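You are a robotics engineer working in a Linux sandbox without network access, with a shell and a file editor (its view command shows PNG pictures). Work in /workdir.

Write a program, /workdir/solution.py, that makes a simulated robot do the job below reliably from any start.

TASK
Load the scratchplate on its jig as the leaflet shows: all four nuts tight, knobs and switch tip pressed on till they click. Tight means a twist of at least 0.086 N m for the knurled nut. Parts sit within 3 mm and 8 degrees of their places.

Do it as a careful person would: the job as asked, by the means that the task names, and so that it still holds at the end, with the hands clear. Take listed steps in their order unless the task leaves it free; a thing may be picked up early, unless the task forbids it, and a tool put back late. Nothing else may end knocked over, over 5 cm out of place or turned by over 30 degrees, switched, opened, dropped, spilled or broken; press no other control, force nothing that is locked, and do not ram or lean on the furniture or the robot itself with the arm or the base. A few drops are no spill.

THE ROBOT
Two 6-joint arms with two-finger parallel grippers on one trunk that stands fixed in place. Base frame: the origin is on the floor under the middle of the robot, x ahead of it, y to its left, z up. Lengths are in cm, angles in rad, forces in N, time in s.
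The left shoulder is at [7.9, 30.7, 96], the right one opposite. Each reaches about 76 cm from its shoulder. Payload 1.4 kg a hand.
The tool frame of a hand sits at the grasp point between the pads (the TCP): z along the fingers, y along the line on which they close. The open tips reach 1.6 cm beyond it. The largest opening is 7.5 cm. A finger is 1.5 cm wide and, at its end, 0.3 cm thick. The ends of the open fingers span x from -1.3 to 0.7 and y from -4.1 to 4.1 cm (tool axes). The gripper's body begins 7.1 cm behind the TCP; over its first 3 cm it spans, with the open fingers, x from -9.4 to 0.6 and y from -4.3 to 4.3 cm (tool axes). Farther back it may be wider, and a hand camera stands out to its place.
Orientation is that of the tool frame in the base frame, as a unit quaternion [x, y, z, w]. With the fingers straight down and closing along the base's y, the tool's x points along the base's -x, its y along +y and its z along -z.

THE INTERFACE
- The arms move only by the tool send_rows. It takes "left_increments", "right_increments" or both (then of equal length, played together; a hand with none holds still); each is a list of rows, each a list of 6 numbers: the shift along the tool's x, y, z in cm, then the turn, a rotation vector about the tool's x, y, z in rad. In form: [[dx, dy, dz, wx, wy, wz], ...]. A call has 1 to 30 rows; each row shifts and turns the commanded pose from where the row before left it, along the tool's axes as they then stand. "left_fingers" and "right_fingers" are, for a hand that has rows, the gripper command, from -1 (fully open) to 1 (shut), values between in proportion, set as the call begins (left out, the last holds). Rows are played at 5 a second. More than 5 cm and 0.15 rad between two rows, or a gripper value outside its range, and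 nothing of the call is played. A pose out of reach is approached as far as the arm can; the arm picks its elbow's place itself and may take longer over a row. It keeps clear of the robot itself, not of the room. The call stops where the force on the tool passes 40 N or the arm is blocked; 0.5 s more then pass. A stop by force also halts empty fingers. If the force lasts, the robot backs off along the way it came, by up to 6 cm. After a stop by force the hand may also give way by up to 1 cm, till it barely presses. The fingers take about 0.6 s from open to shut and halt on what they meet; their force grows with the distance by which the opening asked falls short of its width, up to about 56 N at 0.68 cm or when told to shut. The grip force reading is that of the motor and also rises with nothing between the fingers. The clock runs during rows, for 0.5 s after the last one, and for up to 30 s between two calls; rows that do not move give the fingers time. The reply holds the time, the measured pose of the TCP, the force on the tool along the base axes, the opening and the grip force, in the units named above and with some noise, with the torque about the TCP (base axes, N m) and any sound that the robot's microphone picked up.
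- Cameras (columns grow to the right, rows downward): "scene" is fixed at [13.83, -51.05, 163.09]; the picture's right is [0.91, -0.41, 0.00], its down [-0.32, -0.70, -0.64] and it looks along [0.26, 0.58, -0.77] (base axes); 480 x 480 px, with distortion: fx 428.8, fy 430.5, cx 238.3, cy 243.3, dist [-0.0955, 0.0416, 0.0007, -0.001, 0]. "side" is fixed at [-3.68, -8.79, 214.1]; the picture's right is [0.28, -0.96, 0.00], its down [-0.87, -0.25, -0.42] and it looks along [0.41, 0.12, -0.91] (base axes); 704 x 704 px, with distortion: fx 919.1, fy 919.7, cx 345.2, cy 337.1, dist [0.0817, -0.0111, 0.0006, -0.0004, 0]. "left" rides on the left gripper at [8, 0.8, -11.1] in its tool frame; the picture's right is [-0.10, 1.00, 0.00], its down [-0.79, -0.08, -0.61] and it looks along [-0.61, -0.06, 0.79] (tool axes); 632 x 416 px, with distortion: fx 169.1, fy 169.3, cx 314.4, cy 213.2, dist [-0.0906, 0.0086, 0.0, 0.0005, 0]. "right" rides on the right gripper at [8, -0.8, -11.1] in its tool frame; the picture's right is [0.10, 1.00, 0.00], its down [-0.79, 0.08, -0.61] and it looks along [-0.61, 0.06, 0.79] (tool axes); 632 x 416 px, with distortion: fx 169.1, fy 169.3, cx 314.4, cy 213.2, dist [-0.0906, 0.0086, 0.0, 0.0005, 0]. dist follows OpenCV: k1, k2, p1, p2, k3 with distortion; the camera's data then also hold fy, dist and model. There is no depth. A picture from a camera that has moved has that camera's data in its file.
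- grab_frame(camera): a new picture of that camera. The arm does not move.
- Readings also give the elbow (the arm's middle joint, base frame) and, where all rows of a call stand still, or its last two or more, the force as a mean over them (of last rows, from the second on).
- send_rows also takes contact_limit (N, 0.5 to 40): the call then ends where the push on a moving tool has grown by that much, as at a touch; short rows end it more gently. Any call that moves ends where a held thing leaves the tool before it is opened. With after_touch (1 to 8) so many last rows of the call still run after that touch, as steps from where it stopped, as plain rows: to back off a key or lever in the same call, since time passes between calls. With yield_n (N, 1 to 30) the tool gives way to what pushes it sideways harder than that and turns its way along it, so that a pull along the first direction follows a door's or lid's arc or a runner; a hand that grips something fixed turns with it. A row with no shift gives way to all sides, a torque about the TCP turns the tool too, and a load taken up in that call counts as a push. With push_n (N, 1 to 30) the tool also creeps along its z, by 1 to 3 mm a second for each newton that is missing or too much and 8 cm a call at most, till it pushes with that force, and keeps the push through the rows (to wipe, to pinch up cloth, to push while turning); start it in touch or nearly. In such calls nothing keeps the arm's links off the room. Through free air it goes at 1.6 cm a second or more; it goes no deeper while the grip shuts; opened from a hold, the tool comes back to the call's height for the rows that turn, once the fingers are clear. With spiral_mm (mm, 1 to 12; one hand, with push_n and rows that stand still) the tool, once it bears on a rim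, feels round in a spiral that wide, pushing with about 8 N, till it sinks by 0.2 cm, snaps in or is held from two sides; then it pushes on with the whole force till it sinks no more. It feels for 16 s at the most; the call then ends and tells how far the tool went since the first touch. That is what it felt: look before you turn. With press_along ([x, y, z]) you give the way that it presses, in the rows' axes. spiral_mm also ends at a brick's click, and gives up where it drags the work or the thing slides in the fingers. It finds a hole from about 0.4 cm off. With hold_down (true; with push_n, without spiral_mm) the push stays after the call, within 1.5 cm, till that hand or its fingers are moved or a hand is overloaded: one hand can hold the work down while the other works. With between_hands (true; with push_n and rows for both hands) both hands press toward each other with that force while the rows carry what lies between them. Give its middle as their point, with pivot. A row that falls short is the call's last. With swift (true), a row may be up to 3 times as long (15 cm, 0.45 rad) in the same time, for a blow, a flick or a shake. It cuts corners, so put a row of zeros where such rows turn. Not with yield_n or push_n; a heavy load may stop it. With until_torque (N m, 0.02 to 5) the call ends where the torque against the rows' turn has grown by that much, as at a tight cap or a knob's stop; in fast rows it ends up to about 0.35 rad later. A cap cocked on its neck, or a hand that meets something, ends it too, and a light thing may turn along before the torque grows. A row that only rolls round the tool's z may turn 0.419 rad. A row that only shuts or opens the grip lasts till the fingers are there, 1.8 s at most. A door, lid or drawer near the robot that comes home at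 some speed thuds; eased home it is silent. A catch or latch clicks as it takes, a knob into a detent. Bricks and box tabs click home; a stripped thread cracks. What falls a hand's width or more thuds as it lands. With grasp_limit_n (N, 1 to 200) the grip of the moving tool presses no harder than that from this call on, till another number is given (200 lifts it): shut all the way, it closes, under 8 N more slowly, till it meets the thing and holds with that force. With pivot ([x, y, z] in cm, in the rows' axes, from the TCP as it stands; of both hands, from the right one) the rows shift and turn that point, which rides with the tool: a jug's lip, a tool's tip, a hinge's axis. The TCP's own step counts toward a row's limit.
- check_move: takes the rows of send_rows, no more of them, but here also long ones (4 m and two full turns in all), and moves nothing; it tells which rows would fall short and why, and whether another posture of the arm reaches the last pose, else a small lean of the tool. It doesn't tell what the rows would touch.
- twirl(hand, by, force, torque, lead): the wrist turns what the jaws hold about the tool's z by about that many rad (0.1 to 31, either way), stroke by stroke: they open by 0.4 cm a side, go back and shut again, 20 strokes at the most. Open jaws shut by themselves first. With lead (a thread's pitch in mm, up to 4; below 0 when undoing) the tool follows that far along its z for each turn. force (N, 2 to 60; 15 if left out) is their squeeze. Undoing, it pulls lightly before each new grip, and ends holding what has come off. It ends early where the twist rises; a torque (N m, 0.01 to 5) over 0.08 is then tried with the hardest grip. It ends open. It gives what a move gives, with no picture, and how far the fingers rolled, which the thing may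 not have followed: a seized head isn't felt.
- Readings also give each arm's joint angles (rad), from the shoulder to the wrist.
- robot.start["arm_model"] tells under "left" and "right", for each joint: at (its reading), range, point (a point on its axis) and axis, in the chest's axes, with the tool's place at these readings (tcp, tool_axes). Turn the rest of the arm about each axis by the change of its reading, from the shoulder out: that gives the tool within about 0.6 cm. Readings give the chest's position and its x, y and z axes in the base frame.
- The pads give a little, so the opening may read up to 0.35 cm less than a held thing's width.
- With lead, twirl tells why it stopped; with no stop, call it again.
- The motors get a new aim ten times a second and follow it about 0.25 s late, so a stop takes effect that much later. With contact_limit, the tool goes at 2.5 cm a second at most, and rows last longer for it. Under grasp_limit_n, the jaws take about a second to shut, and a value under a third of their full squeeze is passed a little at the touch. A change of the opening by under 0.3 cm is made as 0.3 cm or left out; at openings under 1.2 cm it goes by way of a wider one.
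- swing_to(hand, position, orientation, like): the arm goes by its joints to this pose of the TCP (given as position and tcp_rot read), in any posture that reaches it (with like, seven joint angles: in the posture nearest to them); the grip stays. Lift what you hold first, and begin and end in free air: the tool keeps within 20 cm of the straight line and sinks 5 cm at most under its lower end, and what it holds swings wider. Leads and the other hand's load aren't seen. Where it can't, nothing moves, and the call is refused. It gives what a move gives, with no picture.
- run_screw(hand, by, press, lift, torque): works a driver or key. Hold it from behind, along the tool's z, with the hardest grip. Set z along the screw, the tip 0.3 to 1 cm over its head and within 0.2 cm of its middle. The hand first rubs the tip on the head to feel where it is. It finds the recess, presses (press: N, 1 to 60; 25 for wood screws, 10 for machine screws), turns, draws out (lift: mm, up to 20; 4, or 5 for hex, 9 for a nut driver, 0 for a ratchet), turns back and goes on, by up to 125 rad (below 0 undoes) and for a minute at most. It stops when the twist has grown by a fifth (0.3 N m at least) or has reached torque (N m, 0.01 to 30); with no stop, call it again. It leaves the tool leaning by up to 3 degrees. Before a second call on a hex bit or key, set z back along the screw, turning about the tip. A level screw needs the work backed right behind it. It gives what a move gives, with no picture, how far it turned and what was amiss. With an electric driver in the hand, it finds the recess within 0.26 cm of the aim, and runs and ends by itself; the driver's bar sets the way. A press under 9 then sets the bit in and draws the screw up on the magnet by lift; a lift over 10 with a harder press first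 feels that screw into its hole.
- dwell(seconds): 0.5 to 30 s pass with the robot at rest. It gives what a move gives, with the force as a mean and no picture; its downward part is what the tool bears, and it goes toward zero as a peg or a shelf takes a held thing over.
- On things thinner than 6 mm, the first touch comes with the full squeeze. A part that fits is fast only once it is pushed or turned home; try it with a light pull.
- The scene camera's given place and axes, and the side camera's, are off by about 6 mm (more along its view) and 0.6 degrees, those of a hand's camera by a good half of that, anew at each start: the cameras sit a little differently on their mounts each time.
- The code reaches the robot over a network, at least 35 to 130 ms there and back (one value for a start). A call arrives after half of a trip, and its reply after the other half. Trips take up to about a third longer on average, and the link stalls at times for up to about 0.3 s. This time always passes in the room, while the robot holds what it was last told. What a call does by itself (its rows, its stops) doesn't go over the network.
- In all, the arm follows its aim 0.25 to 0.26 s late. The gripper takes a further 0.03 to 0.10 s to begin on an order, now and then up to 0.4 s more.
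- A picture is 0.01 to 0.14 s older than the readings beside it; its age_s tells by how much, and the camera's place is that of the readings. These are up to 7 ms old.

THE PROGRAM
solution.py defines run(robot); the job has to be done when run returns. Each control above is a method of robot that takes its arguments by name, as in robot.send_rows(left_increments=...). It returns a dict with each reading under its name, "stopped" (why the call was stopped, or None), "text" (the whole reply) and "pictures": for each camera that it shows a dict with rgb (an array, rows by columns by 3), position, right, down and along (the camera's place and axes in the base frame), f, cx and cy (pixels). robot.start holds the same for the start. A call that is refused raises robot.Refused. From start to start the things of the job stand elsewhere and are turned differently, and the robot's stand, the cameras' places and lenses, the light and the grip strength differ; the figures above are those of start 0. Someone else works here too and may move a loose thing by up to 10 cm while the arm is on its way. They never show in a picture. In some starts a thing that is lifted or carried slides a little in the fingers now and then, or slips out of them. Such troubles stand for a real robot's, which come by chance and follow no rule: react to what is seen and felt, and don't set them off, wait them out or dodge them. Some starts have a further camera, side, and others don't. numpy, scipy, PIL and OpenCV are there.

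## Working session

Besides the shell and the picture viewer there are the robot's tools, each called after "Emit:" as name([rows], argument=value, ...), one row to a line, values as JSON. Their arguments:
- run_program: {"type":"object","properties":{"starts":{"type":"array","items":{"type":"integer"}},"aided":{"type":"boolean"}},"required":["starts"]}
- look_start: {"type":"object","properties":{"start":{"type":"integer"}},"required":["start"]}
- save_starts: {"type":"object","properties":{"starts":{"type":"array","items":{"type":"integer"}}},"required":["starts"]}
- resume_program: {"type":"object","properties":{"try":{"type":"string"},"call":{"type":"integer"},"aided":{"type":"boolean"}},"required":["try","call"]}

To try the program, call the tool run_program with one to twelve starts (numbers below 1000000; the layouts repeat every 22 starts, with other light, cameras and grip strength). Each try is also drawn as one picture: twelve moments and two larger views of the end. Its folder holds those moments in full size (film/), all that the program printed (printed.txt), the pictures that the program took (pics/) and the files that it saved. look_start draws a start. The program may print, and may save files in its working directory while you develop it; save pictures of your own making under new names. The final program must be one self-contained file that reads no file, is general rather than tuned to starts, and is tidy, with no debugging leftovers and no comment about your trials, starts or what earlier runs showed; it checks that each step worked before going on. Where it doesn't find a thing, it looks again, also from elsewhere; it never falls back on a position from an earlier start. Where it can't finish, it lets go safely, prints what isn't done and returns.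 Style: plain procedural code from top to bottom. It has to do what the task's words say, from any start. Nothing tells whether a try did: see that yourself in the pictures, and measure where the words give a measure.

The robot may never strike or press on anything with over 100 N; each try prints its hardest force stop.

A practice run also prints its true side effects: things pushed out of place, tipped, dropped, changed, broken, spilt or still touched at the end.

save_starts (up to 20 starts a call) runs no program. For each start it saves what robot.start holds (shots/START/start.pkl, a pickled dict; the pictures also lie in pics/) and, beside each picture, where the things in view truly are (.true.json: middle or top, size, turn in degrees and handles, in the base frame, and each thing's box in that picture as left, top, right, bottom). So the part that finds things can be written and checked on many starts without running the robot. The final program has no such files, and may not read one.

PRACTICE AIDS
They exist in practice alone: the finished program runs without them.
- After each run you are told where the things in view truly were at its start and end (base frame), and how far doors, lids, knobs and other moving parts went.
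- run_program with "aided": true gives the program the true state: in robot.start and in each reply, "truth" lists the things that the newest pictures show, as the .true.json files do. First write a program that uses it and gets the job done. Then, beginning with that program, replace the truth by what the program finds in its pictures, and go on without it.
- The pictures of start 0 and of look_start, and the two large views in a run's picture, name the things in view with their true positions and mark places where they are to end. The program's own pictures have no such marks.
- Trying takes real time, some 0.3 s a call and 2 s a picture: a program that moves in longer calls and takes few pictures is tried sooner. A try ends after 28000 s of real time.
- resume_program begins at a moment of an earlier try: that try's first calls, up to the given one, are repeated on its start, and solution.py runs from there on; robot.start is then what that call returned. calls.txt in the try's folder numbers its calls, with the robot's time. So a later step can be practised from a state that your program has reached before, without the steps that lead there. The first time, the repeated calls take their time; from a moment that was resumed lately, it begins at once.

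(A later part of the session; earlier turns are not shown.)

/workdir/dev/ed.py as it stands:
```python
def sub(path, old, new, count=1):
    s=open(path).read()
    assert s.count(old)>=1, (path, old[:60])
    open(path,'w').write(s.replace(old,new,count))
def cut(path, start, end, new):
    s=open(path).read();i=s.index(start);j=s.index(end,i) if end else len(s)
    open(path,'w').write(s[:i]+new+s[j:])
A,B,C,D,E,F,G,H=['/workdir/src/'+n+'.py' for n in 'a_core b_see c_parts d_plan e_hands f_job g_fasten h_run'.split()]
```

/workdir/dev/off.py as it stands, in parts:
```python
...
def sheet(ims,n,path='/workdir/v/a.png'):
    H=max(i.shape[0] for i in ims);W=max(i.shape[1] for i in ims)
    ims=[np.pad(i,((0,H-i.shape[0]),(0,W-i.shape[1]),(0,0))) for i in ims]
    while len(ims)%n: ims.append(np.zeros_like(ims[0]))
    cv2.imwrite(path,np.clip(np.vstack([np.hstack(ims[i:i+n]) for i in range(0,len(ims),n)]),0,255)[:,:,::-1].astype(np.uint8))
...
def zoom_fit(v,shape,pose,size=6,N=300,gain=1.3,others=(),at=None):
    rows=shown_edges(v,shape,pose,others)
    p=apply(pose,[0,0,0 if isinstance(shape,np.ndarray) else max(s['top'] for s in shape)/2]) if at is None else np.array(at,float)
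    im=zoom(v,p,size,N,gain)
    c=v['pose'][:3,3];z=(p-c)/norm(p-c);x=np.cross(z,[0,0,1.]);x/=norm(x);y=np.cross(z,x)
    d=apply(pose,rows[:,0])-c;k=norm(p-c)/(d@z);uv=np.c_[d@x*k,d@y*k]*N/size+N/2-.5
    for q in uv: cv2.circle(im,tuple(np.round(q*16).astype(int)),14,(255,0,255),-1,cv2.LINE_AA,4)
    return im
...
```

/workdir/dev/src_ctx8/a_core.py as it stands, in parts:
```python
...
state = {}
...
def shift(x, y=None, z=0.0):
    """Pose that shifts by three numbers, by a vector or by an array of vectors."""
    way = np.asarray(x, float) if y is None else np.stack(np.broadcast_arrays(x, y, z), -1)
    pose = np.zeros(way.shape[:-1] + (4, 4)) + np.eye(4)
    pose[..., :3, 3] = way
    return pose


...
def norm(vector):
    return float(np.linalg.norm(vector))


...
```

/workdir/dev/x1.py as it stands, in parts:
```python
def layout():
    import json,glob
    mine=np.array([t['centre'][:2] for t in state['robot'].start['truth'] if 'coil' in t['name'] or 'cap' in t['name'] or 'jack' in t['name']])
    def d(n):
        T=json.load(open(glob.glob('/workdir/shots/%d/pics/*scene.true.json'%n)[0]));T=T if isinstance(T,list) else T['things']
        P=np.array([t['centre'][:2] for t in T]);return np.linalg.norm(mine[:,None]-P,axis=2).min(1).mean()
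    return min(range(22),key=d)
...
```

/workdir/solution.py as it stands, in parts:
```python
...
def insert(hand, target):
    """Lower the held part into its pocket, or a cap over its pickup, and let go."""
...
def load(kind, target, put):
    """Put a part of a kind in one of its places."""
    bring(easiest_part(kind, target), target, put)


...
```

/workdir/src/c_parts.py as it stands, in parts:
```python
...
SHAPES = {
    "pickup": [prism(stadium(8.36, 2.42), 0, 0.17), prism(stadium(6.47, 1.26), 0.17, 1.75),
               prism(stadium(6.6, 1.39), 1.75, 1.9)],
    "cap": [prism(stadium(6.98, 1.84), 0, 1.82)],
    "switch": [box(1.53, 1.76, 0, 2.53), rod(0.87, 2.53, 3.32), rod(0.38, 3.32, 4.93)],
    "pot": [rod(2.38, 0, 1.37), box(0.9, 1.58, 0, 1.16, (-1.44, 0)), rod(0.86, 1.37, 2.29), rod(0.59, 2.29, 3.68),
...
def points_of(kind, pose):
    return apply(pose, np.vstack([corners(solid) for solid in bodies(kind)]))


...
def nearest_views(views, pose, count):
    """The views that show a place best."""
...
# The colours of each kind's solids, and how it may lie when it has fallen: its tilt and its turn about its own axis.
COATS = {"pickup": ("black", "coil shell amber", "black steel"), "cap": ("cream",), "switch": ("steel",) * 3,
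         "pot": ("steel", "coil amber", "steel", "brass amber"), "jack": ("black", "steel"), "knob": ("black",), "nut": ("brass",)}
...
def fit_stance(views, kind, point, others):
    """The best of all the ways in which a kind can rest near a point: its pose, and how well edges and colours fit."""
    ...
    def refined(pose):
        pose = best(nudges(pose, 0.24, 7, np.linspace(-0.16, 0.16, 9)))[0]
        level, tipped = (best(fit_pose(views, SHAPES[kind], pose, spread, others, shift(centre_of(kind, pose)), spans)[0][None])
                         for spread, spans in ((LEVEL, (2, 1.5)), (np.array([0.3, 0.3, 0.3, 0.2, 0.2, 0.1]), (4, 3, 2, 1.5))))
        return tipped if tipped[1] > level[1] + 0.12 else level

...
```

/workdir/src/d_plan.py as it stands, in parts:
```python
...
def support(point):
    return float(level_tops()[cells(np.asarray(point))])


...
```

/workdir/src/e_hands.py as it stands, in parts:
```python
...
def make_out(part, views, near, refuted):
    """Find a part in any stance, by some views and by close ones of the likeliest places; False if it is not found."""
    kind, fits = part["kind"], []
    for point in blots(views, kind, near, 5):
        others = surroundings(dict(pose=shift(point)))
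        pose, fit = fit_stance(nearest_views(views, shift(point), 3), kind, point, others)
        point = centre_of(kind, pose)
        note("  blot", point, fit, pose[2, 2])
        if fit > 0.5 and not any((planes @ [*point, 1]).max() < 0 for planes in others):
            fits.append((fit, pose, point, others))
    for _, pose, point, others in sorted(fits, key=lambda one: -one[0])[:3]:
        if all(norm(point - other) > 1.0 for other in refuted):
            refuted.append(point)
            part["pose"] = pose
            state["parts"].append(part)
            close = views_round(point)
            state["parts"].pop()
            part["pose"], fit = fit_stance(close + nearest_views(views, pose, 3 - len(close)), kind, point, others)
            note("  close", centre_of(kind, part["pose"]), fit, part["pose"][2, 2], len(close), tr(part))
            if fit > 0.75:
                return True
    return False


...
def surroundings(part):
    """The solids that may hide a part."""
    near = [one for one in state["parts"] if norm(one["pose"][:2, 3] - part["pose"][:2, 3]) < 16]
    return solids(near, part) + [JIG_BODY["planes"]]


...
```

View /workdir/v/a.png

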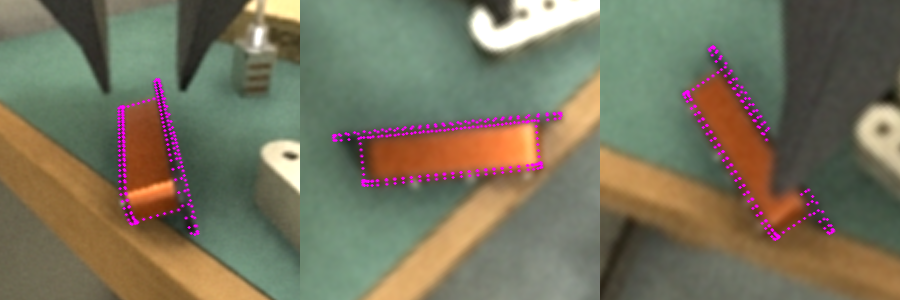

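```bash
cd /workdir; cat > /tmp/e5.py <<'E'
exec(open('/workdir/dev/ed.py').read())
sub(C,'''        return tipped if tipped[1] > level[1] + 0.12 else level''','''        floating = points_of(kind, tipped[0])[:, 2].min() > support(point) + 0.5
        return tipped if tipped[1] > level[1] + 0.12 and not floating else level''')
sub(C,'''    "wood":''','''    "copper": ((-0.5, 0.85, -0.54), (0.5, 0.14, 0.2)),
    "wood":''')
sub(C,'"coil shell amber"','"coil copper"')
sub(E,'''        if fit > 0.5 and not any((planes @ [*point, 1]).max() < 0 for planes in others):''','''        if fit > 0.5 and not any((planes @ [*point, 1]).max() < 0.05 for planes in others):''')
E
python3 /tmp/e5.py; cat >> dev/w11.py <<'E'
print([(p['kind'],p['pose'][:2,3].round(1).tolist()) for p in state['parts'] if norm(p['pose'][:2,3]-[-22,-5])<7])
E
python3 dev/w11.py | tail -n +2
```

```text
[-22.3   2.6   0.8] [-23.314   1.326   0.948] 0.98 -0.28 1.4
[-22.5  -7.    0.8] [-22.313  -5.392   1.538] 1.05 0.95 2.6
[-21.7  -5.2   0.8] [-22.298  -5.345   1.55 ] 1.04 0.95 3.7
[-21.9   4.4   0.8] [-23.055   2.218   1.65 ] 0.88 0.0 5.0
[-24.1   2.2   0.8] [-23.324   1.323   0.948] 0.98 -0.28 6.1
[-23.315   1.333   0.948] 1.0488131010607735 -0.275589882606556
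-2.720582778701019 left 6.469999999997305 [-0.672  0.65   0.   ] [-2.094 -0.65   0.   ] 0.852524720100613 0.4339931011199951
[-0.784  0.843 -0.504] [0.127 0.103 0.162] [0.609] [0.61]
[-0.36   0.867 -0.56 ] [0.242 0.031 0.051] [0.385] [0.597]
[-0.55   0.858 -0.546] [0.082 0.112 0.194] [0.47] [0.514]
[('cap', [-24.0, -2.2]), ('cap', [-16.4, -8.8]), ('cap', [-17.0, -3.3]), ('pickup', [-22.6, 0.8])]
```

```bash
cd /workdir; cat >> dev/w11.py <<'E'
point=np.array([-22.5,-7,.8]);pose,fit=fit_stance(nearest_views(W,shift(point),3),'pickup',point,surroundings(dict(pose=shift(point))))
sheet([zoom_fit(w,SHAPES['pickup'],pose,22,400,1.3) for w in W],3)
print([(p['kind'],p['pose'][:2,3].round(1).tolist()) for p in state['parts']])
E
python3 dev/w11.py | tail -n 1
```

```text
[('plate', [0.1, -32.1]), ('cap', [-24.0, -2.2]), ('cap', [-16.4, -8.8]), ('cap', [-17.0, -3.3]), ('pickup', [2.5, 7.6]), ('pickup', [2.5, 2.0]), ('jack', [1.1, -16.1]), ('pot', [-12.3, -25.9]), ('pot', [-18.5, -40.5]), ('knob', [-12.2, -19.6]), ('knob', [-12.3, -43.3]), ('strip', [-20.6, -27.1]), ('nut', [-20.6, -19.4]), ('nut', [-20.6, -23.2]), ('nut', [-20.6, -27.1]), ('nut', [-20.6, -30.6]), ('switch', [-14.5, 3.1]), ('tip', [-16.9, -35.0]), ('pickup', [-22.6, 0.8])]
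```

View /workdir/v/a.png

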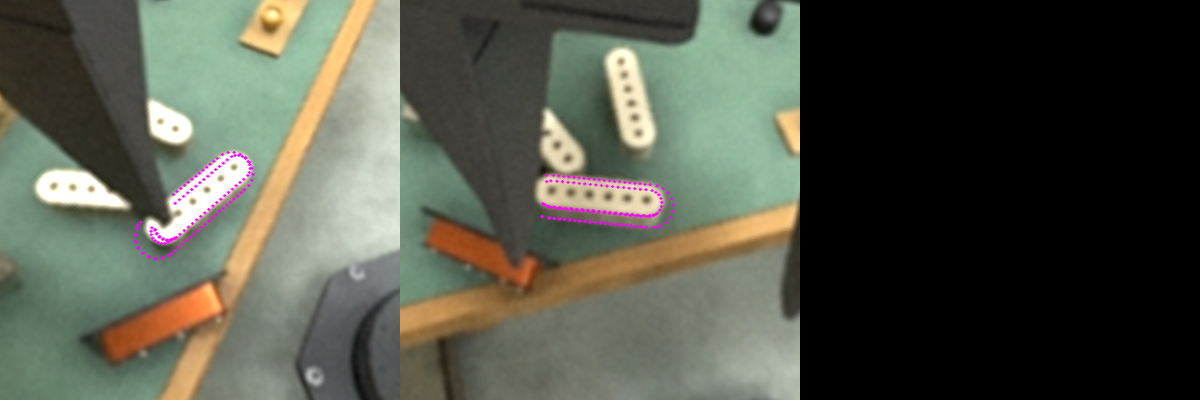

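```bash
cd /workdir; sed -i 's/"coil copper", "black steel")/"coil copper", "black")/' src/c_parts.py; python3 dev/w11.py | sed -n 2,7p; ./build.sh dev/x1.py; python3 - <<'E'
import pickle,json,glob,sys
sys.path.insert(0,'/workdir');import os;os.chdir('/tmp')
import solution as S
for n in (0,3,18):
    st=pickle.load(open('/workdir/shots/%d/start.pkl'%n,'rb'));T=json.load(open(glob.glob('/workdir/shots/%d/pics/*left.true.json'%n)[0]));T=T if isinstance(T,list) else T['things']
    T2=json.load(open(glob.glob('/workdir/shots/%d/pics/*scene.true.json'%n)[0]));T2=T2 if isinstance(T2,list) else T2['things']
    class R: start=dict(st,truth=T+T2)
    S.state['robot']=R;print(S.layout())
E
```

```text
[-22.3   2.6   0.8] [-23.314   1.326   0.948] 0.98 -0.28 1.3
[-22.7   0.8   0.8] [-23.604   0.934   0.948] 0.94 -0.28 2.3
[-21.9   4.4   0.8] [-23.055   2.218   1.65 ] 0.88 0.0 3.5
[-24.1   2.6   0.8] [-23.315   1.314   0.948] 0.98 -0.28 4.5
[-20.5   2.6   0.8] [-22.039   2.815   0.948] 0.73 -0.28 5.7
[-23.315   1.333   0.948] 1.0488131010607735 -0.275589882606556
0
3
18
```

Emit:
run_program(starts=[66,69,67,70,72,76,87,86,79,74,84,71], aided=true)

```text
start 66: the program ran to its end; ended at 945 s after 415 calls; force stops 0; side effects: pg knob0 on the floor; picture: runs/024_start66/film.png
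truly, at the start (base frame, cm): single-coil pickup middle [38.9, 47.7, 75.0], turned -37.0 degrees; pickup cap middle [41.1, 28.5, 74.9], turned -99.0 degrees; single-coil pickup middle [42.5, 39.0, 75.0], turned -104.0 degrees; pickup cap middle [39.8, 21.6, 74.9], turned 75.0 degrees; single-coil pickup middle [42.1, 33.4, 75.0], turned -90.0 degrees; pickup cap middle [49.3, 24.5, 74.9], turned 7.0 degrees; toggle switch middle [54.9, 17.8, 76.5], turned -1.0 degrees; potentiometer middle [45.4, 5.1, 75.8], turned 20.0 degrees; potentiometer middle [45.3, -3.5, 75.8], turned 79.0 degrees; output jack middle [48.1, 12.9, 75.5], turned 170.0 degrees; tortoiseshell scratchplate middle [59.8, 1.2, 75.3], turned -90.0 degrees; knurled nut middle [39.1, 13.6, 75.5], turned -90.0 degrees; knurled nut middle [39.1, 9.8, 75.5], turned -90.0 degrees; knurled nut middle [39.1, 6.0, 75.5], turned -90.0 degrees; knurled nut middle [39.1, 2.2, 75.5], turned -90.0 degrees; dome knob middle [43.5, -8.3, 74.9], turned -59.0 degrees
truly, at the end (base frame, cm): single-coil pickup middle [38.9, 47.7, 75.0], turned -37.0 degrees; pickup cap middle [38.9, 20.9, 74.9], turned -88.0 degrees; single-coil pickup middle [42.5, 39.0, 75.0], turned -104.0 degrees; pickup cap middle [39.9, 19.1, 74.9], turned 93.0 degrees; single-coil pickup middle [43.0, 31.4, 75.0], turned -145.0 degrees; pickup cap middle [49.3, 24.1, 74.9], turned 8.0 degrees; toggle switch middle [41.5, 28.5, 75.8], turned 90.0 degrees; potentiometer middle [47.0, 29.0, 75.1], turned -160.0 degrees; potentiometer middle [45.3, -3.5, 75.8], turned 79.0 degrees; output jack middle [38.3, 29.1, 75.5], turned -111.0 degrees; tortoiseshell scratchplate middle [59.8, 1.2, 75.3], turned -90.0 degrees; knurled nut middle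 [46.3, 23.3, 74.2], turned -114.0 degrees; knurled nut middle [44.7, 24.1, 74.2], turned -81.0 degrees; knurled nut middle [39.1, 6.0, 75.5], turned -90.0 degrees; knurled nut middle [39.1, 2.2, 75.5], turned -90.0 degrees; dome knob middle [-0.5, 27.4, 0.9], turned 99.0 degrees

start 69: the program ran to its end; ended at 856 s after 432 calls; force stops 0; side effects: none; picture: runs/024_start69/film.png
truly, at the start (base frame, cm): single-coil pickup middle [37.1, 36.4, 75.0], turned -79.0 degrees; pickup cap middle [31.3, 14.0, 74.9], turned 174.0 degrees; single-coil pickup middle [35.6, 31.3, 75.0], turned -87.0 degrees; pickup cap middle [37.3, 14.0, 74.9], turned -90.0 degrees; single-coil pickup middle [39.7, 26.7, 75.0], turned -89.0 degrees; pickup cap middle [34.6, 21.6, 74.9], turned 108.0 degrees; toggle switch middle [44.4, 33.7, 76.5], turned -103.0 degrees; potentiometer middle [41.0, -11.8, 75.8], turned 18.0 degrees; potentiometer middle [39.3, 3.6, 75.8], turned 166.0 degrees; output jack middle [40.9, 9.4, 75.5], turned -63.0 degrees; tortoiseshell scratchplate middle [54.8, -8.8, 75.3], turned -90.0 degrees; knurled nut middle [34.1, 3.6, 75.5], turned -90.0 degrees; knurled nut middle [34.1, -0.2, 75.5], turned -90.0 degrees; knurled nut middle [34.1, -4.0, 75.5], turned -90.0 degrees; knurled nut middle [34.1, -7.8, 75.5], turned -90.0 degrees; dome knob middle [33.1, -18.6, 74.9], turned -99.0 degrees
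truly, at the end (base frame, cm): single-coil pickup middle [37.1, 36.4, 75.0], turned -79.0 degrees; pickup cap middle [31.3, 14.0, 74.9], turned 174.0 degrees; single-coil pickup middle [38.2, 25.8, 75.0], turned -89.0 degrees; pickup cap middle [36.5, 6.9, 74.9], turned 75.0 degrees; single-coil pickup middle [40.3, 15.8, 75.0], turned -86.0 degrees; pickup cap middle [35.3, 20.9, 76.2], turned 114.0 degrees; toggle switch middle [39.2, 21.2, 74.9], turned 38.0 degrees; potentiometer middle [41.0, -11.8, 75.8], turned 18.0 degrees; potentiometer middle [33.6, 20.3, 75.8], turned -148.0 degrees; output jack middle [37.5, 8.6, 75.2], turned -101.0 degrees; tortoiseshell scratchplate middle [54.8, -8.8, 75.3], turned -90.0 degrees; knurled nut middle [53.6, 13.8, 76.8], turned -92.0 degrees; knurled nut middle [34.1, -0.2, 75.5], turned -90.0 degrees; knurled nut middle [34.1, -4.0, 75.5], turned -90.0 degrees; knurled nut middle [34.1, -7.8, 75.5], turned -90.0 degrees; dome knob middle [41.0, 20.6, 74.9], turned -131.0 degrees

start 67: the program ran to its end; ended at 848 s after 412 calls; force stops 0; side effects: none; picture: runs/024_start67/film.png
truly, at the start (base frame, cm): single-coil pickup middle [48.8, 32.6, 75.0], turned -69.0 degrees; pickup cap middle [43.8, 20.3, 74.9], turned -93.0 degrees; single-coil pickup middle [64.0, 40.6, 75.0], turned -89.0 degrees; pickup cap middle [56.0, 6.5, 74.9], turned 99.0 degrees; single-coil pickup middle [47.8, 14.8, 75.0], turned -94.0 degrees; pickup cap middle [46.0, 9.3, 74.9], turned -88.0 degrees; toggle switch middle [53.8, -9.5, 76.5], turned 54.0 degrees; potentiometer middle [51.9, -18.9, 75.8], turned 113.0 degrees; potentiometer middle [51.9, -3.4, 75.8], turned 4.0 degrees; output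 jack middle [40.4, -1.8, 75.5], turned -152.0 degrees; tortoiseshell scratchplate middle [64.8, -8.7, 75.3], turned -90.0 degrees; knurled nut middle [44.1, 3.6, 75.5], turned -90.0 degrees; knurled nut middle [44.1, -0.2, 75.5], turned -90.0 degrees; knurled nut middle [44.1, -4.0, 75.5], turned -90.0 degrees; knurled nut middle [44.1, -7.8, 75.5], turned -90.0 degrees; dome knob middle [53.5, 1.7, 74.9], turned -177.0 degrees
truly, at the end (base frame, cm): single-coil pickup middle [67.2, 30.6, 77.2], turned -90.0 degrees; pickup cap middle [67.3, 19.4, 77.4], turned -89.0 degrees; single-coil pickup middle [67.2, 19.4, 77.2], turned -90.0 degrees; pickup cap middle [67.2, 30.7, 77.4], turned 91.0 degrees; single-coil pickup middle [67.2, 25.0, 77.2], turned -90.0 degrees; pickup cap middle [67.3, 25.0, 77.4], turned -90.0 degrees; toggle switch middle [53.8, -9.5, 76.5], turned 54.0 degrees; potentiometer middle [51.9, -18.9, 75.8], turned 113.0 degrees; potentiometer middle [59.6, 23.0, 77.9], turned -90.0 degrees; output jack middle [40.4, -1.8, 75.5], turned -152.0 degrees; tortoiseshell scratchplate middle [64.8, -8.7, 75.3], turned -90.0 degrees; knurled nut middle [44.1, 3.6, 75.5], turned -90.0 degrees; knurled nut middle [44.1, -0.2, 75.5], turned -90.0 degrees; knurled nut middle [44.1, -4.0, 75.5], turned -90.0 degrees; knurled nut middle [44.1, -7.8, 75.5], turned -90.0 degrees; dome knob middle [53.5, 1.7, 74.9], turned -177.0 degrees
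Stopped because no way was found to stand the pot up. Not done: pot, jack, switch, plate, nut, nut, nut, nut, tip, knob, knob.

start 70: the program ran to its end; ended at 1921 s after 956 calls; force stops 0; side effects: none; picture: runs/024_start70/film.png
truly, at the start (base frame, cm): single-coil pickup middle [49.0, 36.3, 75.0], turned 102.0 degrees; pickup cap middle [45.4, 15.6, 74.9], turned 90.0 degrees; single-coil pickup middle [50.5, 28.5, 75.0], turned -90.0 degrees; pickup cap middle [40.2, 3.2, 74.9], turned 174.0 degrees; single-coil pickup middle [50.7, 23.9, 75.0], turned -91.0 degrees; pickup cap middle [52.3, 16.6, 74.9], turned -10.0 degrees; toggle switch middle [43.4, 31.8, 76.5], turned 170.0 degrees; potentiometer middle [45.9, 7.9, 75.8], turned -136.0 degrees; potentiometer middle [49.3, -15.7, 75.8], turned 158.0 degrees; output jack middle [53.9, 5.3, 75.5], turned 175.0 degrees; tortoiseshell scratchplate middle [64.8, -8.8, 75.3], turned -90.0 degrees; knurled nut middle [44.1, 3.6, 75.5], turned -90.0 degrees; knurled nut middle [44.1, -0.2, 75.5], turned -90.0 degrees; knurled nut middle [44.1, -4.0, 75.5], turned -90.0 degrees; knurled nut middle [44.1, -7.8, 75.5], turned -90.0 degrees; dome knob middle [68.1, 8.2, 74.9], turned -78.0 degrees
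truly, at the end (base frame, cm): single-coil pickup middle [67.2, 19.4, 77.2], turned 91.0 degrees; pickup cap middle [67.1, 30.6, 77.4], turned 90.0 degrees; single-coil pickup middle [67.2, 30.6, 77.2], turned -90.0 degrees; pickup cap middle [67.2, 25.0, 77.4], turned -90.0 degrees; single-coil pickup middle [67.2, 25.0, 77.2], turned -90.0 degrees; pickup cap middle [67.2, 19.4, 77.4], turned 90.0 degrees; toggle switch middle [59.9, 27.8, 77.5], turned 90.0 degrees; potentiometer middle [59.6, 23.0, 77.9], turned -91.0 degrees; potentiometer middle [59.6, 18.2, 77.9], turned -90.0 degrees; output jack middle [61.1, 13.5, 76.9], turned -90.0 degrees; tortoiseshell scratchplate middle [64.7, 23.3, 77.7], turned -90.0 degrees; knurled nut middle [60.0, 23.0, 78.1], turned -91.0 degrees; knurled nut middle [59.9, 27.8, 78.1], turned -96.0 degrees; knurled nut middle [60.0, 18.2, 78.1], turned -74.0 degrees; knurled nut middle [61.1, 13.5, 78.1], turned -95.0 degrees; dome knob middle [60.0, 18.2, 79.4], turned -77.0 degrees
The scratchplate is loaded.

start 72: the program ran to its end; ended at 381 s after 203 calls; force stops 0; side effects: none; picture: runs/024_start72/film.png
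truly, at the start (base frame, cm): single-coil pickup middle [43.5, 37.0, 75.0], turned -13.0 degrees; pickup cap middle [49.6, 17.9, 74.9], turned 82.0 degrees; single-coil pickup middle [47.0, 28.4, 75.0], turned -93.0 degrees; pickup cap middle [70.3, 7.6, 74.9], turned 68.0 degrees; single-coil pickup middle [47.9, 22.8, 75.0], turned 94.0 degrees; pickup cap middle [43.3, 10.9, 74.9], turned 127.0 degrees; toggle switch middle [49.7, 34.6, 76.5], turned 90.0 degrees; potentiometer middle [55.2, 7.2, 75.8], turned -30.0 degrees; potentiometer middle [49.1, 1.5, 75.8], turned -13.0 degrees; output jack middle [43.5, -20.7, 75.5], turned -116.0 degrees; tortoiseshell scratchplate middle [64.0, -8.9, 75.3], turned -90.0 degrees; knurled nut middle [44.1, 3.6, 75.5], turned -90.0 degrees; knurled nut middle [44.1, -0.2, 75.5], turned -90.0 degrees; knurled nut middle [44.1, -4.0, 75.5], turned -90.0 degrees; knurled nut middle [44.1, -7.8, 75.5], turned -90.0 degrees; dome knob middle [51.5, -13.0, 74.9], turned -144.0 degrees
truly, at the end (base frame, cm): single-coil pickup middle [67.2, 30.5, 77.2], turned -90.0 degrees; pickup cap middle [67.3, 25.0, 77.4], turned 90.0 degrees; single-coil pickup middle [67.3, 25.0, 77.2], turned -90.0 degrees; pickup cap middle [70.3, 7.6, 74.9], turned 67.0 degrees; single-coil pickup middle [67.2, 19.4, 77.2], turned 90.0 degrees; pickup cap middle [67.2, 30.5, 77.4], turned 90.0 degrees; toggle switch middle [49.7, 34.6, 76.5], turned 90.0 degrees; potentiometer middle [55.2, 7.2, 75.8], turned -30.0 degrees; potentiometer middle [49.1, 1.5, 75.8], turned -13.0 degrees; output jack middle [43.5, -20.7, 75.5], turned -116.0 degrees; tortoiseshell scratchplate middle [64.0, -8.9, 75.3], turned -90.0 degrees; knurled nut middle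 [44.1, 3.6, 75.5], turned -90.0 degrees; knurled nut middle [44.1, -0.2, 75.5], turned -90.0 degrees; knurled nut middle [44.1, -4.0, 75.5], turned -90.0 degrees; knurled nut middle [44.1, -7.8, 75.5], turned -90.0 degrees; dome knob middle [51.5, -13.0, 74.9], turned -144.0 degrees
Stopped because no way was found to stand the cap up. Not done: cap, pot, pot, jack, switch, plate, nut, nut, nut, nut, tip, knob, knob.

start 76: the program ran to its end; ended at 2142 s after 964 calls; force stops 0; side effects: none; picture: runs/024_start76/film.png
truly, at the start (base frame, cm): single-coil pickup middle [36.1, 40.2, 75.0], turned -90.0 degrees; pickup cap middle [35.7, 34.2, 74.9], turned -128.0 degrees; single-coil pickup middle [37.6, 16.8, 75.0], turned -94.0 degrees; pickup cap middle [42.0, 45.1, 74.9], turned 109.0 degrees; single-coil pickup middle [37.1, 25.8, 75.0], turned -113.0 degrees; pickup cap middle [36.5, -13.9, 74.9], turned 180.0 degrees; toggle switch middle [47.8, 12.3, 76.5], turned -2.0 degrees; potentiometer middle [41.3, 10.8, 75.8], turned -159.0 degrees; potentiometer middle [57.4, 12.2, 75.8], turned 50.0 degrees; output jack middle [37.7, 0.9, 75.5], turned 163.0 degrees; tortoiseshell scratchplate middle [54.8, -3.8, 75.3], turned -90.0 degrees; knurled nut middle [34.1, 8.6, 75.5], turned -90.0 degrees; knurled nut middle [34.1, 4.8, 75.5], turned -90.0 degrees; knurled nut middle [34.1, 1.0, 75.5], turned -90.0 degrees; knurled nut middle [34.1, -2.8, 75.5], turned -90.0 degrees; dome knob middle [30.2, -10.8, 74.9], turned 84.0 degrees
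truly, at the end (base frame, cm): single-coil pickup middle [57.2, 35.6, 77.2], turned -90.0 degrees; pickup cap middle [57.2, 35.6, 77.4], turned -90.0 degrees; single-coil pickup middle [57.2, 30.0, 77.2], turned -90.0 degrees; pickup cap middle [57.2, 24.4, 77.4], turned 90.0 degrees; pickup cap middle [57.2, 30.0, 77.4], turned -90.0 degrees; toggle switch middle [49.9, 32.8, 77.5], turned -90.0 degrees; potentiometer middle [49.5, 28.0, 77.9], turned -93.0 degrees; potentiometer middle [49.5, 23.2, 77.9], turned -90.0 degrees; output jack middle [51.1, 18.5, 76.9], turned 87.0 degrees; tortoiseshell scratchplate middle [54.8, 28.3, 77.7], turned -90.0 degrees; knurled nut middle [49.9, 27.9, 78.1], turned -76.0 degrees; knurled nut middle [51.1, 18.5, 78.1], turned -148.0 degrees; knurled nut middle [49.9, 23.2, 78.1], turned -87.0 degrees; knurled nut middle [49.9, 32.8, 78.1], turned -52.0 degrees; dome knob middle [30.2, -10.8, 74.9], turned 84.0 degrees; dome knob middle [42.2, 9.1, 74.9], turned 73.0 degrees
Stopped because the tip could not be put in its place. Not done: tip, knob, knob.

start 87: the program ran to its end; ended at 1579 s after 702 calls; force stops 0; side effects: none; picture: runs/024_start87/film.png
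truly, at the start (base frame, cm): single-coil pickup middle [49.0, 38.7, 75.0], turned 83.0 degrees; pickup cap middle [36.0, 35.1, 74.9], turned -175.0 degrees; single-coil pickup middle [46.2, 29.2, 75.0], turned -98.0 degrees; pickup cap middle [39.7, 18.5, 74.9], turned 127.0 degrees; single-coil pickup middle [42.3, 23.8, 75.0], turned -90.0 degrees; pickup cap middle [38.4, 10.7, 74.9], turned -15.0 degrees; toggle switch middle [46.7, -5.9, 76.5], turned -81.0 degrees; potentiometer middle [47.4, -18.9, 75.8], turned 28.0 degrees; potentiometer middle [41.2, -20.3, 75.8], turned 91.0 degrees; output jack middle [46.9, 16.2, 75.5], turned 149.0 degrees; tortoiseshell scratchplate middle [59.8, -8.8, 75.3], turned -90.0 degrees; knurled nut middle [39.1, 3.6, 75.5], turned -90.0 degrees; knurled nut middle [39.1, -0.2, 75.5], turned -90.0 degrees; knurled nut middle [39.1, -4.0, 75.5], turned -90.0 degrees; knurled nut middle [39.1, -7.8, 75.5], turned -90.0 degrees; dome knob middle [52.2, 7.3, 74.9], turned -40.0 degrees
truly, at the end (base frame, cm): single-coil pickup middle [62.2, 19.4, 77.2], turned 90.0 degrees; pickup cap middle [62.1, 19.4, 77.4], turned 90.0 degrees; single-coil pickup middle [62.2, 30.6, 77.2], turned -90.0 degrees; pickup cap middle [62.1, 30.6, 77.4], turned 90.0 degrees; single-coil pickup middle [62.2, 25.0, 77.2], turned -90.0 degrees; pickup cap middle [62.2, 25.0, 77.4], turned 90.0 degrees; toggle switch middle [54.9, 27.8, 77.5], turned -89.0 degrees; potentiometer middle [54.5, 23.0, 77.9], turned -90.0 degrees; potentiometer middle [54.6, 18.2, 77.9], turned -92.0 degrees; output jack middle [56.1, 13.5, 76.9], turned 88.0 degrees; tortoiseshell scratchplate middle [59.7, 23.2, 77.7], turned -90.0 degrees; knurled nut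 middle [54.9, 27.8, 78.1], turned -58.0 degrees; knurled nut middle [54.9, 23.0, 78.1], turned -67.0 degrees; knurled nut middle [54.9, 18.2, 78.1], turned -95.0 degrees; knurled nut middle [56.1, 13.5, 78.1], turned 2.0 degrees; dome knob middle [54.9, 18.2, 79.4], turned -32.0 degrees
The scratchplate is loaded.

start 86: the program ran to its end; ended at 1604 s after 755 calls; force stops 0; side effects: none; picture: runs/024_start86/film.png
truly, at the start (base frame, cm): single-coil pickup middle [53.1, 44.2, 75.0], turned -101.0 degrees; pickup cap middle [48.4, 23.0, 74.9], turned -79.0 degrees; single-coil pickup middle [46.2, 33.7, 75.0], turned -93.0 degrees; pickup cap middle [45.1, 18.2, 74.9], turned -87.0 degrees; single-coil pickup middle [47.3, 28.6, 75.0], turned -102.0 degrees; pickup cap middle [47.5, 14.1, 74.9], turned -92.0 degrees; toggle switch middle [58.5, 11.8, 76.5], turned -78.0 degrees; potentiometer middle [50.4, 8.1, 75.8], turned -21.0 degrees; potentiometer middle [48.6, 0.9, 75.8], turned -106.0 degrees; output jack middle [50.9, -14.0, 75.5], turned -15.0 degrees; tortoiseshell scratchplate middle [62.9, -3.2, 75.3], turned -90.0 degrees; knurled nut middle [44.1, 8.6, 75.5], turned -90.0 degrees; knurled nut middle [44.1, 4.8, 75.5], turned -90.0 degrees; knurled nut middle [44.1, 1.0, 75.5], turned -90.0 degrees; knurled nut middle [44.1, -2.8, 75.5], turned -90.0 degrees; dome knob middle [46.8, -13.9, 74.9], turned -67.0 degrees
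truly, at the end (base frame, cm): single-coil pickup middle [67.2, 24.4, 77.2], turned -89.0 degrees; pickup cap middle [67.2, 30.0, 77.4], turned -89.0 degrees; single-coil pickup middle [67.2, 35.6, 77.2], turned -89.0 degrees; pickup cap middle [67.1, 35.6, 77.4], turned -89.0 degrees; single-coil pickup middle [67.2, 30.0, 77.2], turned -90.0 degrees; pickup cap middle [67.2, 24.4, 77.4], turned -89.0 degrees; toggle switch middle [59.9, 32.8, 77.5], turned -93.0 degrees; potentiometer middle [59.6, 23.2, 77.9], turned -91.0 degrees; potentiometer middle [59.6, 28.0, 77.9], turned -92.0 degrees; output jack middle [61.1, 18.5, 76.9], turned 87.0 degrees; tortoiseshell scratchplate middle [64.8, 28.3, 77.7], turned -89.0 degrees; knurled nut middle [59.9, 32.8, 78.1], turned -63.0 degrees; knurled nut middle [59.9, 28.0, 78.1], turned -68.0 degrees; knurled nut middle [59.9, 23.2, 78.1], turned -99.0 degrees; knurled nut middle [61.1, 18.5, 78.1], turned -113.0 degrees; dome knob middle [59.9, 23.2, 79.4], turned -67.0 degrees
The scratchplate is loaded.

start 79: the program ran to its end; ended at 1572 s after 748 calls; force stops 0; side effects: none; picture: runs/024_start79/film.png
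truly, at the start (base frame, cm): single-coil pickup middle [52.6, 36.7, 75.0], turned 174.0 degrees; pickup cap middle [43.4, 37.0, 74.9], turned -143.0 degrees; single-coil pickup middle [50.4, 12.3, 75.0], turned -89.0 degrees; pickup cap middle [49.8, 28.4, 74.9], turned 91.0 degrees; single-coil pickup middle [47.5, 22.1, 75.0], turned 60.0 degrees; pickup cap middle [41.9, 11.0, 74.9], turned -24.0 degrees; toggle switch middle [50.3, 3.9, 76.5], turned 32.0 degrees; potentiometer middle [40.0, 2.9, 75.8], turned 4.0 degrees; potentiometer middle [51.5, -8.7, 75.8], turned 7.0 degrees; output jack middle [54.1, -20.0, 75.5], turned -134.0 degrees; tortoiseshell scratchplate middle [66.6, -7.7, 75.3], turned -88.0 degrees; knurled nut middle [44.1, 3.6, 75.5], turned -90.0 degrees; knurled nut middle [44.1, -0.2, 75.5], turned -90.0 degrees; knurled nut middle [44.1, -4.0, 75.5], turned -90.0 degrees; knurled nut middle [44.1, -7.8, 75.5], turned -90.0 degrees; dome knob middle [39.7, -9.5, 74.9], turned -79.0 degrees
truly, at the end (base frame, cm): single-coil pickup middle [67.2, 25.0, 77.2], turned 90.0 degrees; pickup cap middle [67.2, 19.4, 77.4], turned 90.0 degrees; single-coil pickup middle [67.2, 30.6, 77.2], turned -90.0 degrees; pickup cap middle [67.1, 30.6, 77.4], turned 91.0 degrees; single-coil pickup middle [67.2, 19.4, 77.2], turned 90.0 degrees; pickup cap middle [67.2, 25.0, 77.4], turned 90.0 degrees; toggle switch middle [59.9, 27.8, 77.5], turned 90.0 degrees; potentiometer middle [59.6, 23.0, 77.9], turned -90.0 degrees; potentiometer middle [59.6, 18.2, 77.9], turned -91.0 degrees; output jack middle [61.1, 13.5, 76.9], turned -92.0 degrees; tortoiseshell scratchplate middle [64.7, 23.3, 77.7], turned -90.0 degrees; knurled nut middle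 [59.9, 23.0, 78.1], turned -69.0 degrees; knurled nut middle [59.9, 27.8, 78.1], turned -60.0 degrees; knurled nut middle [61.1, 13.5, 78.1], turned -135.0 degrees; knurled nut middle [59.9, 18.2, 78.1], turned -84.0 degrees; dome knob middle [59.9, 23.0, 79.4], turned -79.0 degrees
The scratchplate is loaded.

start 74: the program ran to its end; ended at 876 s after 470 calls; force stops 0; side effects: none; picture: runs/024_start74/film.png
truly, at the start (base frame, cm): single-coil pickup middle [38.3, 41.4, 75.0], turned -11.0 degrees; pickup cap middle [25.5, 22.7, 74.9], turned -11.0 degrees; single-coil pickup middle [29.1, 43.4, 75.0], turned 88.0 degrees; pickup cap middle [33.0, 19.4, 74.9], turned -106.0 degrees; single-coil pickup middle [37.3, 27.9, 75.0], turned -3.0 degrees; pickup cap middle [35.0, 14.7, 74.9], turned -83.0 degrees; toggle switch middle [30.6, 25.3, 76.5], turned -31.0 degrees; potentiometer middle [23.8, 32.1, 75.8], turned 3.0 degrees; potentiometer middle [37.8, 8.5, 75.8], turned -67.0 degrees; output jack middle [35.9, 3.5, 75.5], turned 72.0 degrees; tortoiseshell scratchplate middle [52.1, -2.6, 75.3], turned -97.0 degrees; knurled nut middle [29.1, 8.6, 75.5], turned -90.0 degrees; knurled nut middle [29.1, 4.8, 75.5], turned -90.0 degrees; knurled nut middle [29.1, 1.0, 75.5], turned -90.0 degrees; knurled nut middle [29.1, -2.8, 75.5], turned -90.0 degrees; dome knob middle [24.7, -4.7, 74.9], turned -170.0 degrees
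truly, at the end (base frame, cm): single-coil pickup middle [52.2, 30.0, 77.2], turned -90.0 degrees; pickup cap middle [52.2, 24.3, 77.4], turned 90.0 degrees; single-coil pickup middle [52.2, 24.3, 77.2], turned -90.0 degrees; pickup cap middle [52.3, 30.0, 77.4], turned -90.0 degrees; single-coil pickup middle [52.2, 35.6, 77.2], turned -90.0 degrees; pickup cap middle [52.3, 35.6, 77.4], turned -90.0 degrees; toggle switch middle [44.2, 32.4, 79.8], turned -87.0 degrees; potentiometer middle [44.5, 23.1, 77.9], turned -91.0 degrees; potentiometer middle [44.5, 28.0, 77.9], turned -90.0 degrees; output jack middle [46.1, 18.5, 76.9], turned 90.0 degrees; tortoiseshell scratchplate middle [49.4, 28.2, 79.3], turned -86.0 degrees; knurled nut middle [44.3, 32.4, 80.4], turned 143.0 degrees; knurled nut middle [29.1, 4.8, 75.5], turned -90.0 degrees; knurled nut middle [29.1, 1.0, 75.5], turned -90.0 degrees; knurled nut middle [29.1, -2.9, 75.5], turned -122.0 degrees; dome knob middle [24.7, -4.7, 74.9], turned -170.0 degrees
Stopped because the nut was not found. Not done: nut, nut, nut, nut, tip, knob, knob.

start 84: the program ran to its end; ended at 1587 s after 716 calls; force stops 0; side effects: none; picture: runs/024_start84/film.png
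truly, at the start (base frame, cm): single-coil pickup middle [17.4, 45.9, 75.0], turned 83.0 degrees; pickup cap middle [9.6, 52.9, 74.9], turned -146.0 degrees; single-coil pickup middle [15.2, 63.7, 75.0], turned 134.0 degrees; pickup cap middle [25.6, 40.7, 74.9], turned -40.0 degrees; single-coil pickup middle [30.5, 45.5, 75.0], turned -133.0 degrees; pickup cap middle [29.8, 36.3, 74.9], turned -50.0 degrees; toggle switch middle [38.4, 40.3, 76.5], turned 92.0 degrees; potentiometer middle [47.4, 49.8, 75.8], turned 8.0 degrees; potentiometer middle [49.4, 24.2, 75.8], turned -38.0 degrees; output jack middle [41.7, 29.4, 75.5], turned -61.0 degrees; tortoiseshell scratchplate middle [61.2, 39.5, 75.3], turned -37.0 degrees; knurled nut middle [32.2, 30.2, 75.5], turned -45.0 degrees; knurled nut middle [34.9, 27.5, 75.5], turned -45.0 degrees; knurled nut middle [37.5, 24.8, 75.5], turned -45.0 degrees; knurled nut middle [40.2, 22.1, 75.5], turned -45.0 degrees; dome knob middle [42.7, 13.0, 74.9], turned 129.0 degrees
truly, at the end (base frame, cm): single-coil pickup middle [37.3, 57.7, 77.2], turned -45.0 degrees; pickup cap middle [37.3, 57.8, 77.4], turned 135.0 degrees; single-coil pickup middle [33.4, 61.7, 77.2], turned 135.0 degrees; pickup cap middle [33.3, 61.7, 77.4], turned -45.0 degrees; single-coil pickup middle [29.4, 65.6, 77.2], turned -45.0 degrees; pickup cap middle [29.4, 65.6, 77.4], turned -45.0 degrees; toggle switch middle [26.2, 58.5, 77.5], turned 132.0 degrees; potentiometer middle [32.8, 51.4, 77.9], turned -46.0 degrees; potentiometer middle [29.4, 54.8, 77.9], turned -46.0 degrees; output jack middle [37.2, 49.2, 76.9], turned -48.0 degrees; tortoiseshell scratchplate middle [32.9, 58.8, 77.7], turned -45.0 degrees; knurled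 nut middle [26.2, 58.5, 78.1], turned -58.0 degrees; knurled nut middle [33.0, 51.7, 78.1], turned -18.0 degrees; knurled nut middle [37.2, 49.2, 78.1], turned -51.0 degrees; knurled nut middle [29.6, 55.1, 78.1], turned -13.0 degrees; dome knob middle [42.7, 13.0, 74.9], turned 129.0 degrees
Stopped because the tip could not be put in its place. Not done: tip, knob, knob.

start 71: the program ran to its end; ended at 1695 s after 808 calls; force stops 0; side effects: none; picture: runs/024_start71/film.png
truly, at the start (base frame, cm): single-coil pickup middle [44.2, 34.5, 75.0], turned -160.0 degrees; pickup cap middle [42.6, 19.7, 74.9], turned -69.0 degrees; single-coil pickup middle [38.7, 31.5, 75.0], turned 2.0 degrees; pickup cap middle [43.3, 14.2, 74.9], turned -95.0 degrees; single-coil pickup middle [39.7, 8.7, 75.0], turned 72.0 degrees; pickup cap middle [35.6, 20.8, 74.9], turned -175.0 degrees; toggle switch middle [45.2, 26.1, 76.5], turned 57.0 degrees; potentiometer middle [47.7, -3.0, 75.8], turned 70.0 degrees; potentiometer middle [41.5, -17.2, 75.8], turned 111.0 degrees; output jack middle [60.7, 6.9, 75.5], turned -117.0 degrees; tortoiseshell scratchplate middle [59.8, -8.7, 75.3], turned -90.0 degrees; knurled nut middle [39.1, 3.6, 75.5], turned -90.0 degrees; knurled nut middle [39.1, -0.2, 75.5], turned -90.0 degrees; knurled nut middle [39.1, -4.0, 75.5], turned -90.0 degrees; knurled nut middle [39.1, -7.8, 75.5], turned -90.0 degrees; dome knob middle [47.5, 3.4, 74.9], turned 46.0 degrees
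truly, at the end (base frame, cm): single-coil pickup middle [62.2, 19.4, 77.2], turned 90.0 degrees; pickup cap middle [62.1, 30.6, 77.4], turned -90.0 degrees; single-coil pickup middle [62.2, 25.0, 77.2], turned -90.0 degrees; pickup cap middle [62.2, 19.4, 77.4], turned -90.0 degrees; single-coil pickup middle [62.2, 30.6, 77.2], turned 90.0 degrees; pickup cap middle [62.2, 25.0, 77.4], turned -90.0 degrees; toggle switch middle [54.9, 27.8, 77.5], turned 90.0 degrees; potentiometer middle [54.6, 18.2, 77.9], turned -92.0 degrees; potentiometer middle [54.6, 23.0, 77.9], turned -90.0 degrees; output jack middle [56.1, 13.5, 76.9], turned -92.0 degrees; tortoiseshell scratchplate middle [59.7, 23.2, 77.7], turned -90.0 degrees; knurled nut middle [54.9, 27.8, 78.1], turned -59.0 degrees; knurled nut middle [54.9, 18.2, 78.1], turned -69.0 degrees; knurled nut middle [56.1, 13.5, 78.1], turned -119.0 degrees; knurled nut middle [54.9, 23.0, 78.1], turned -27.0 degrees; dome knob middle [54.9, 23.0, 79.4], turned 45.0 degrees
The scratchplate is loaded.
```

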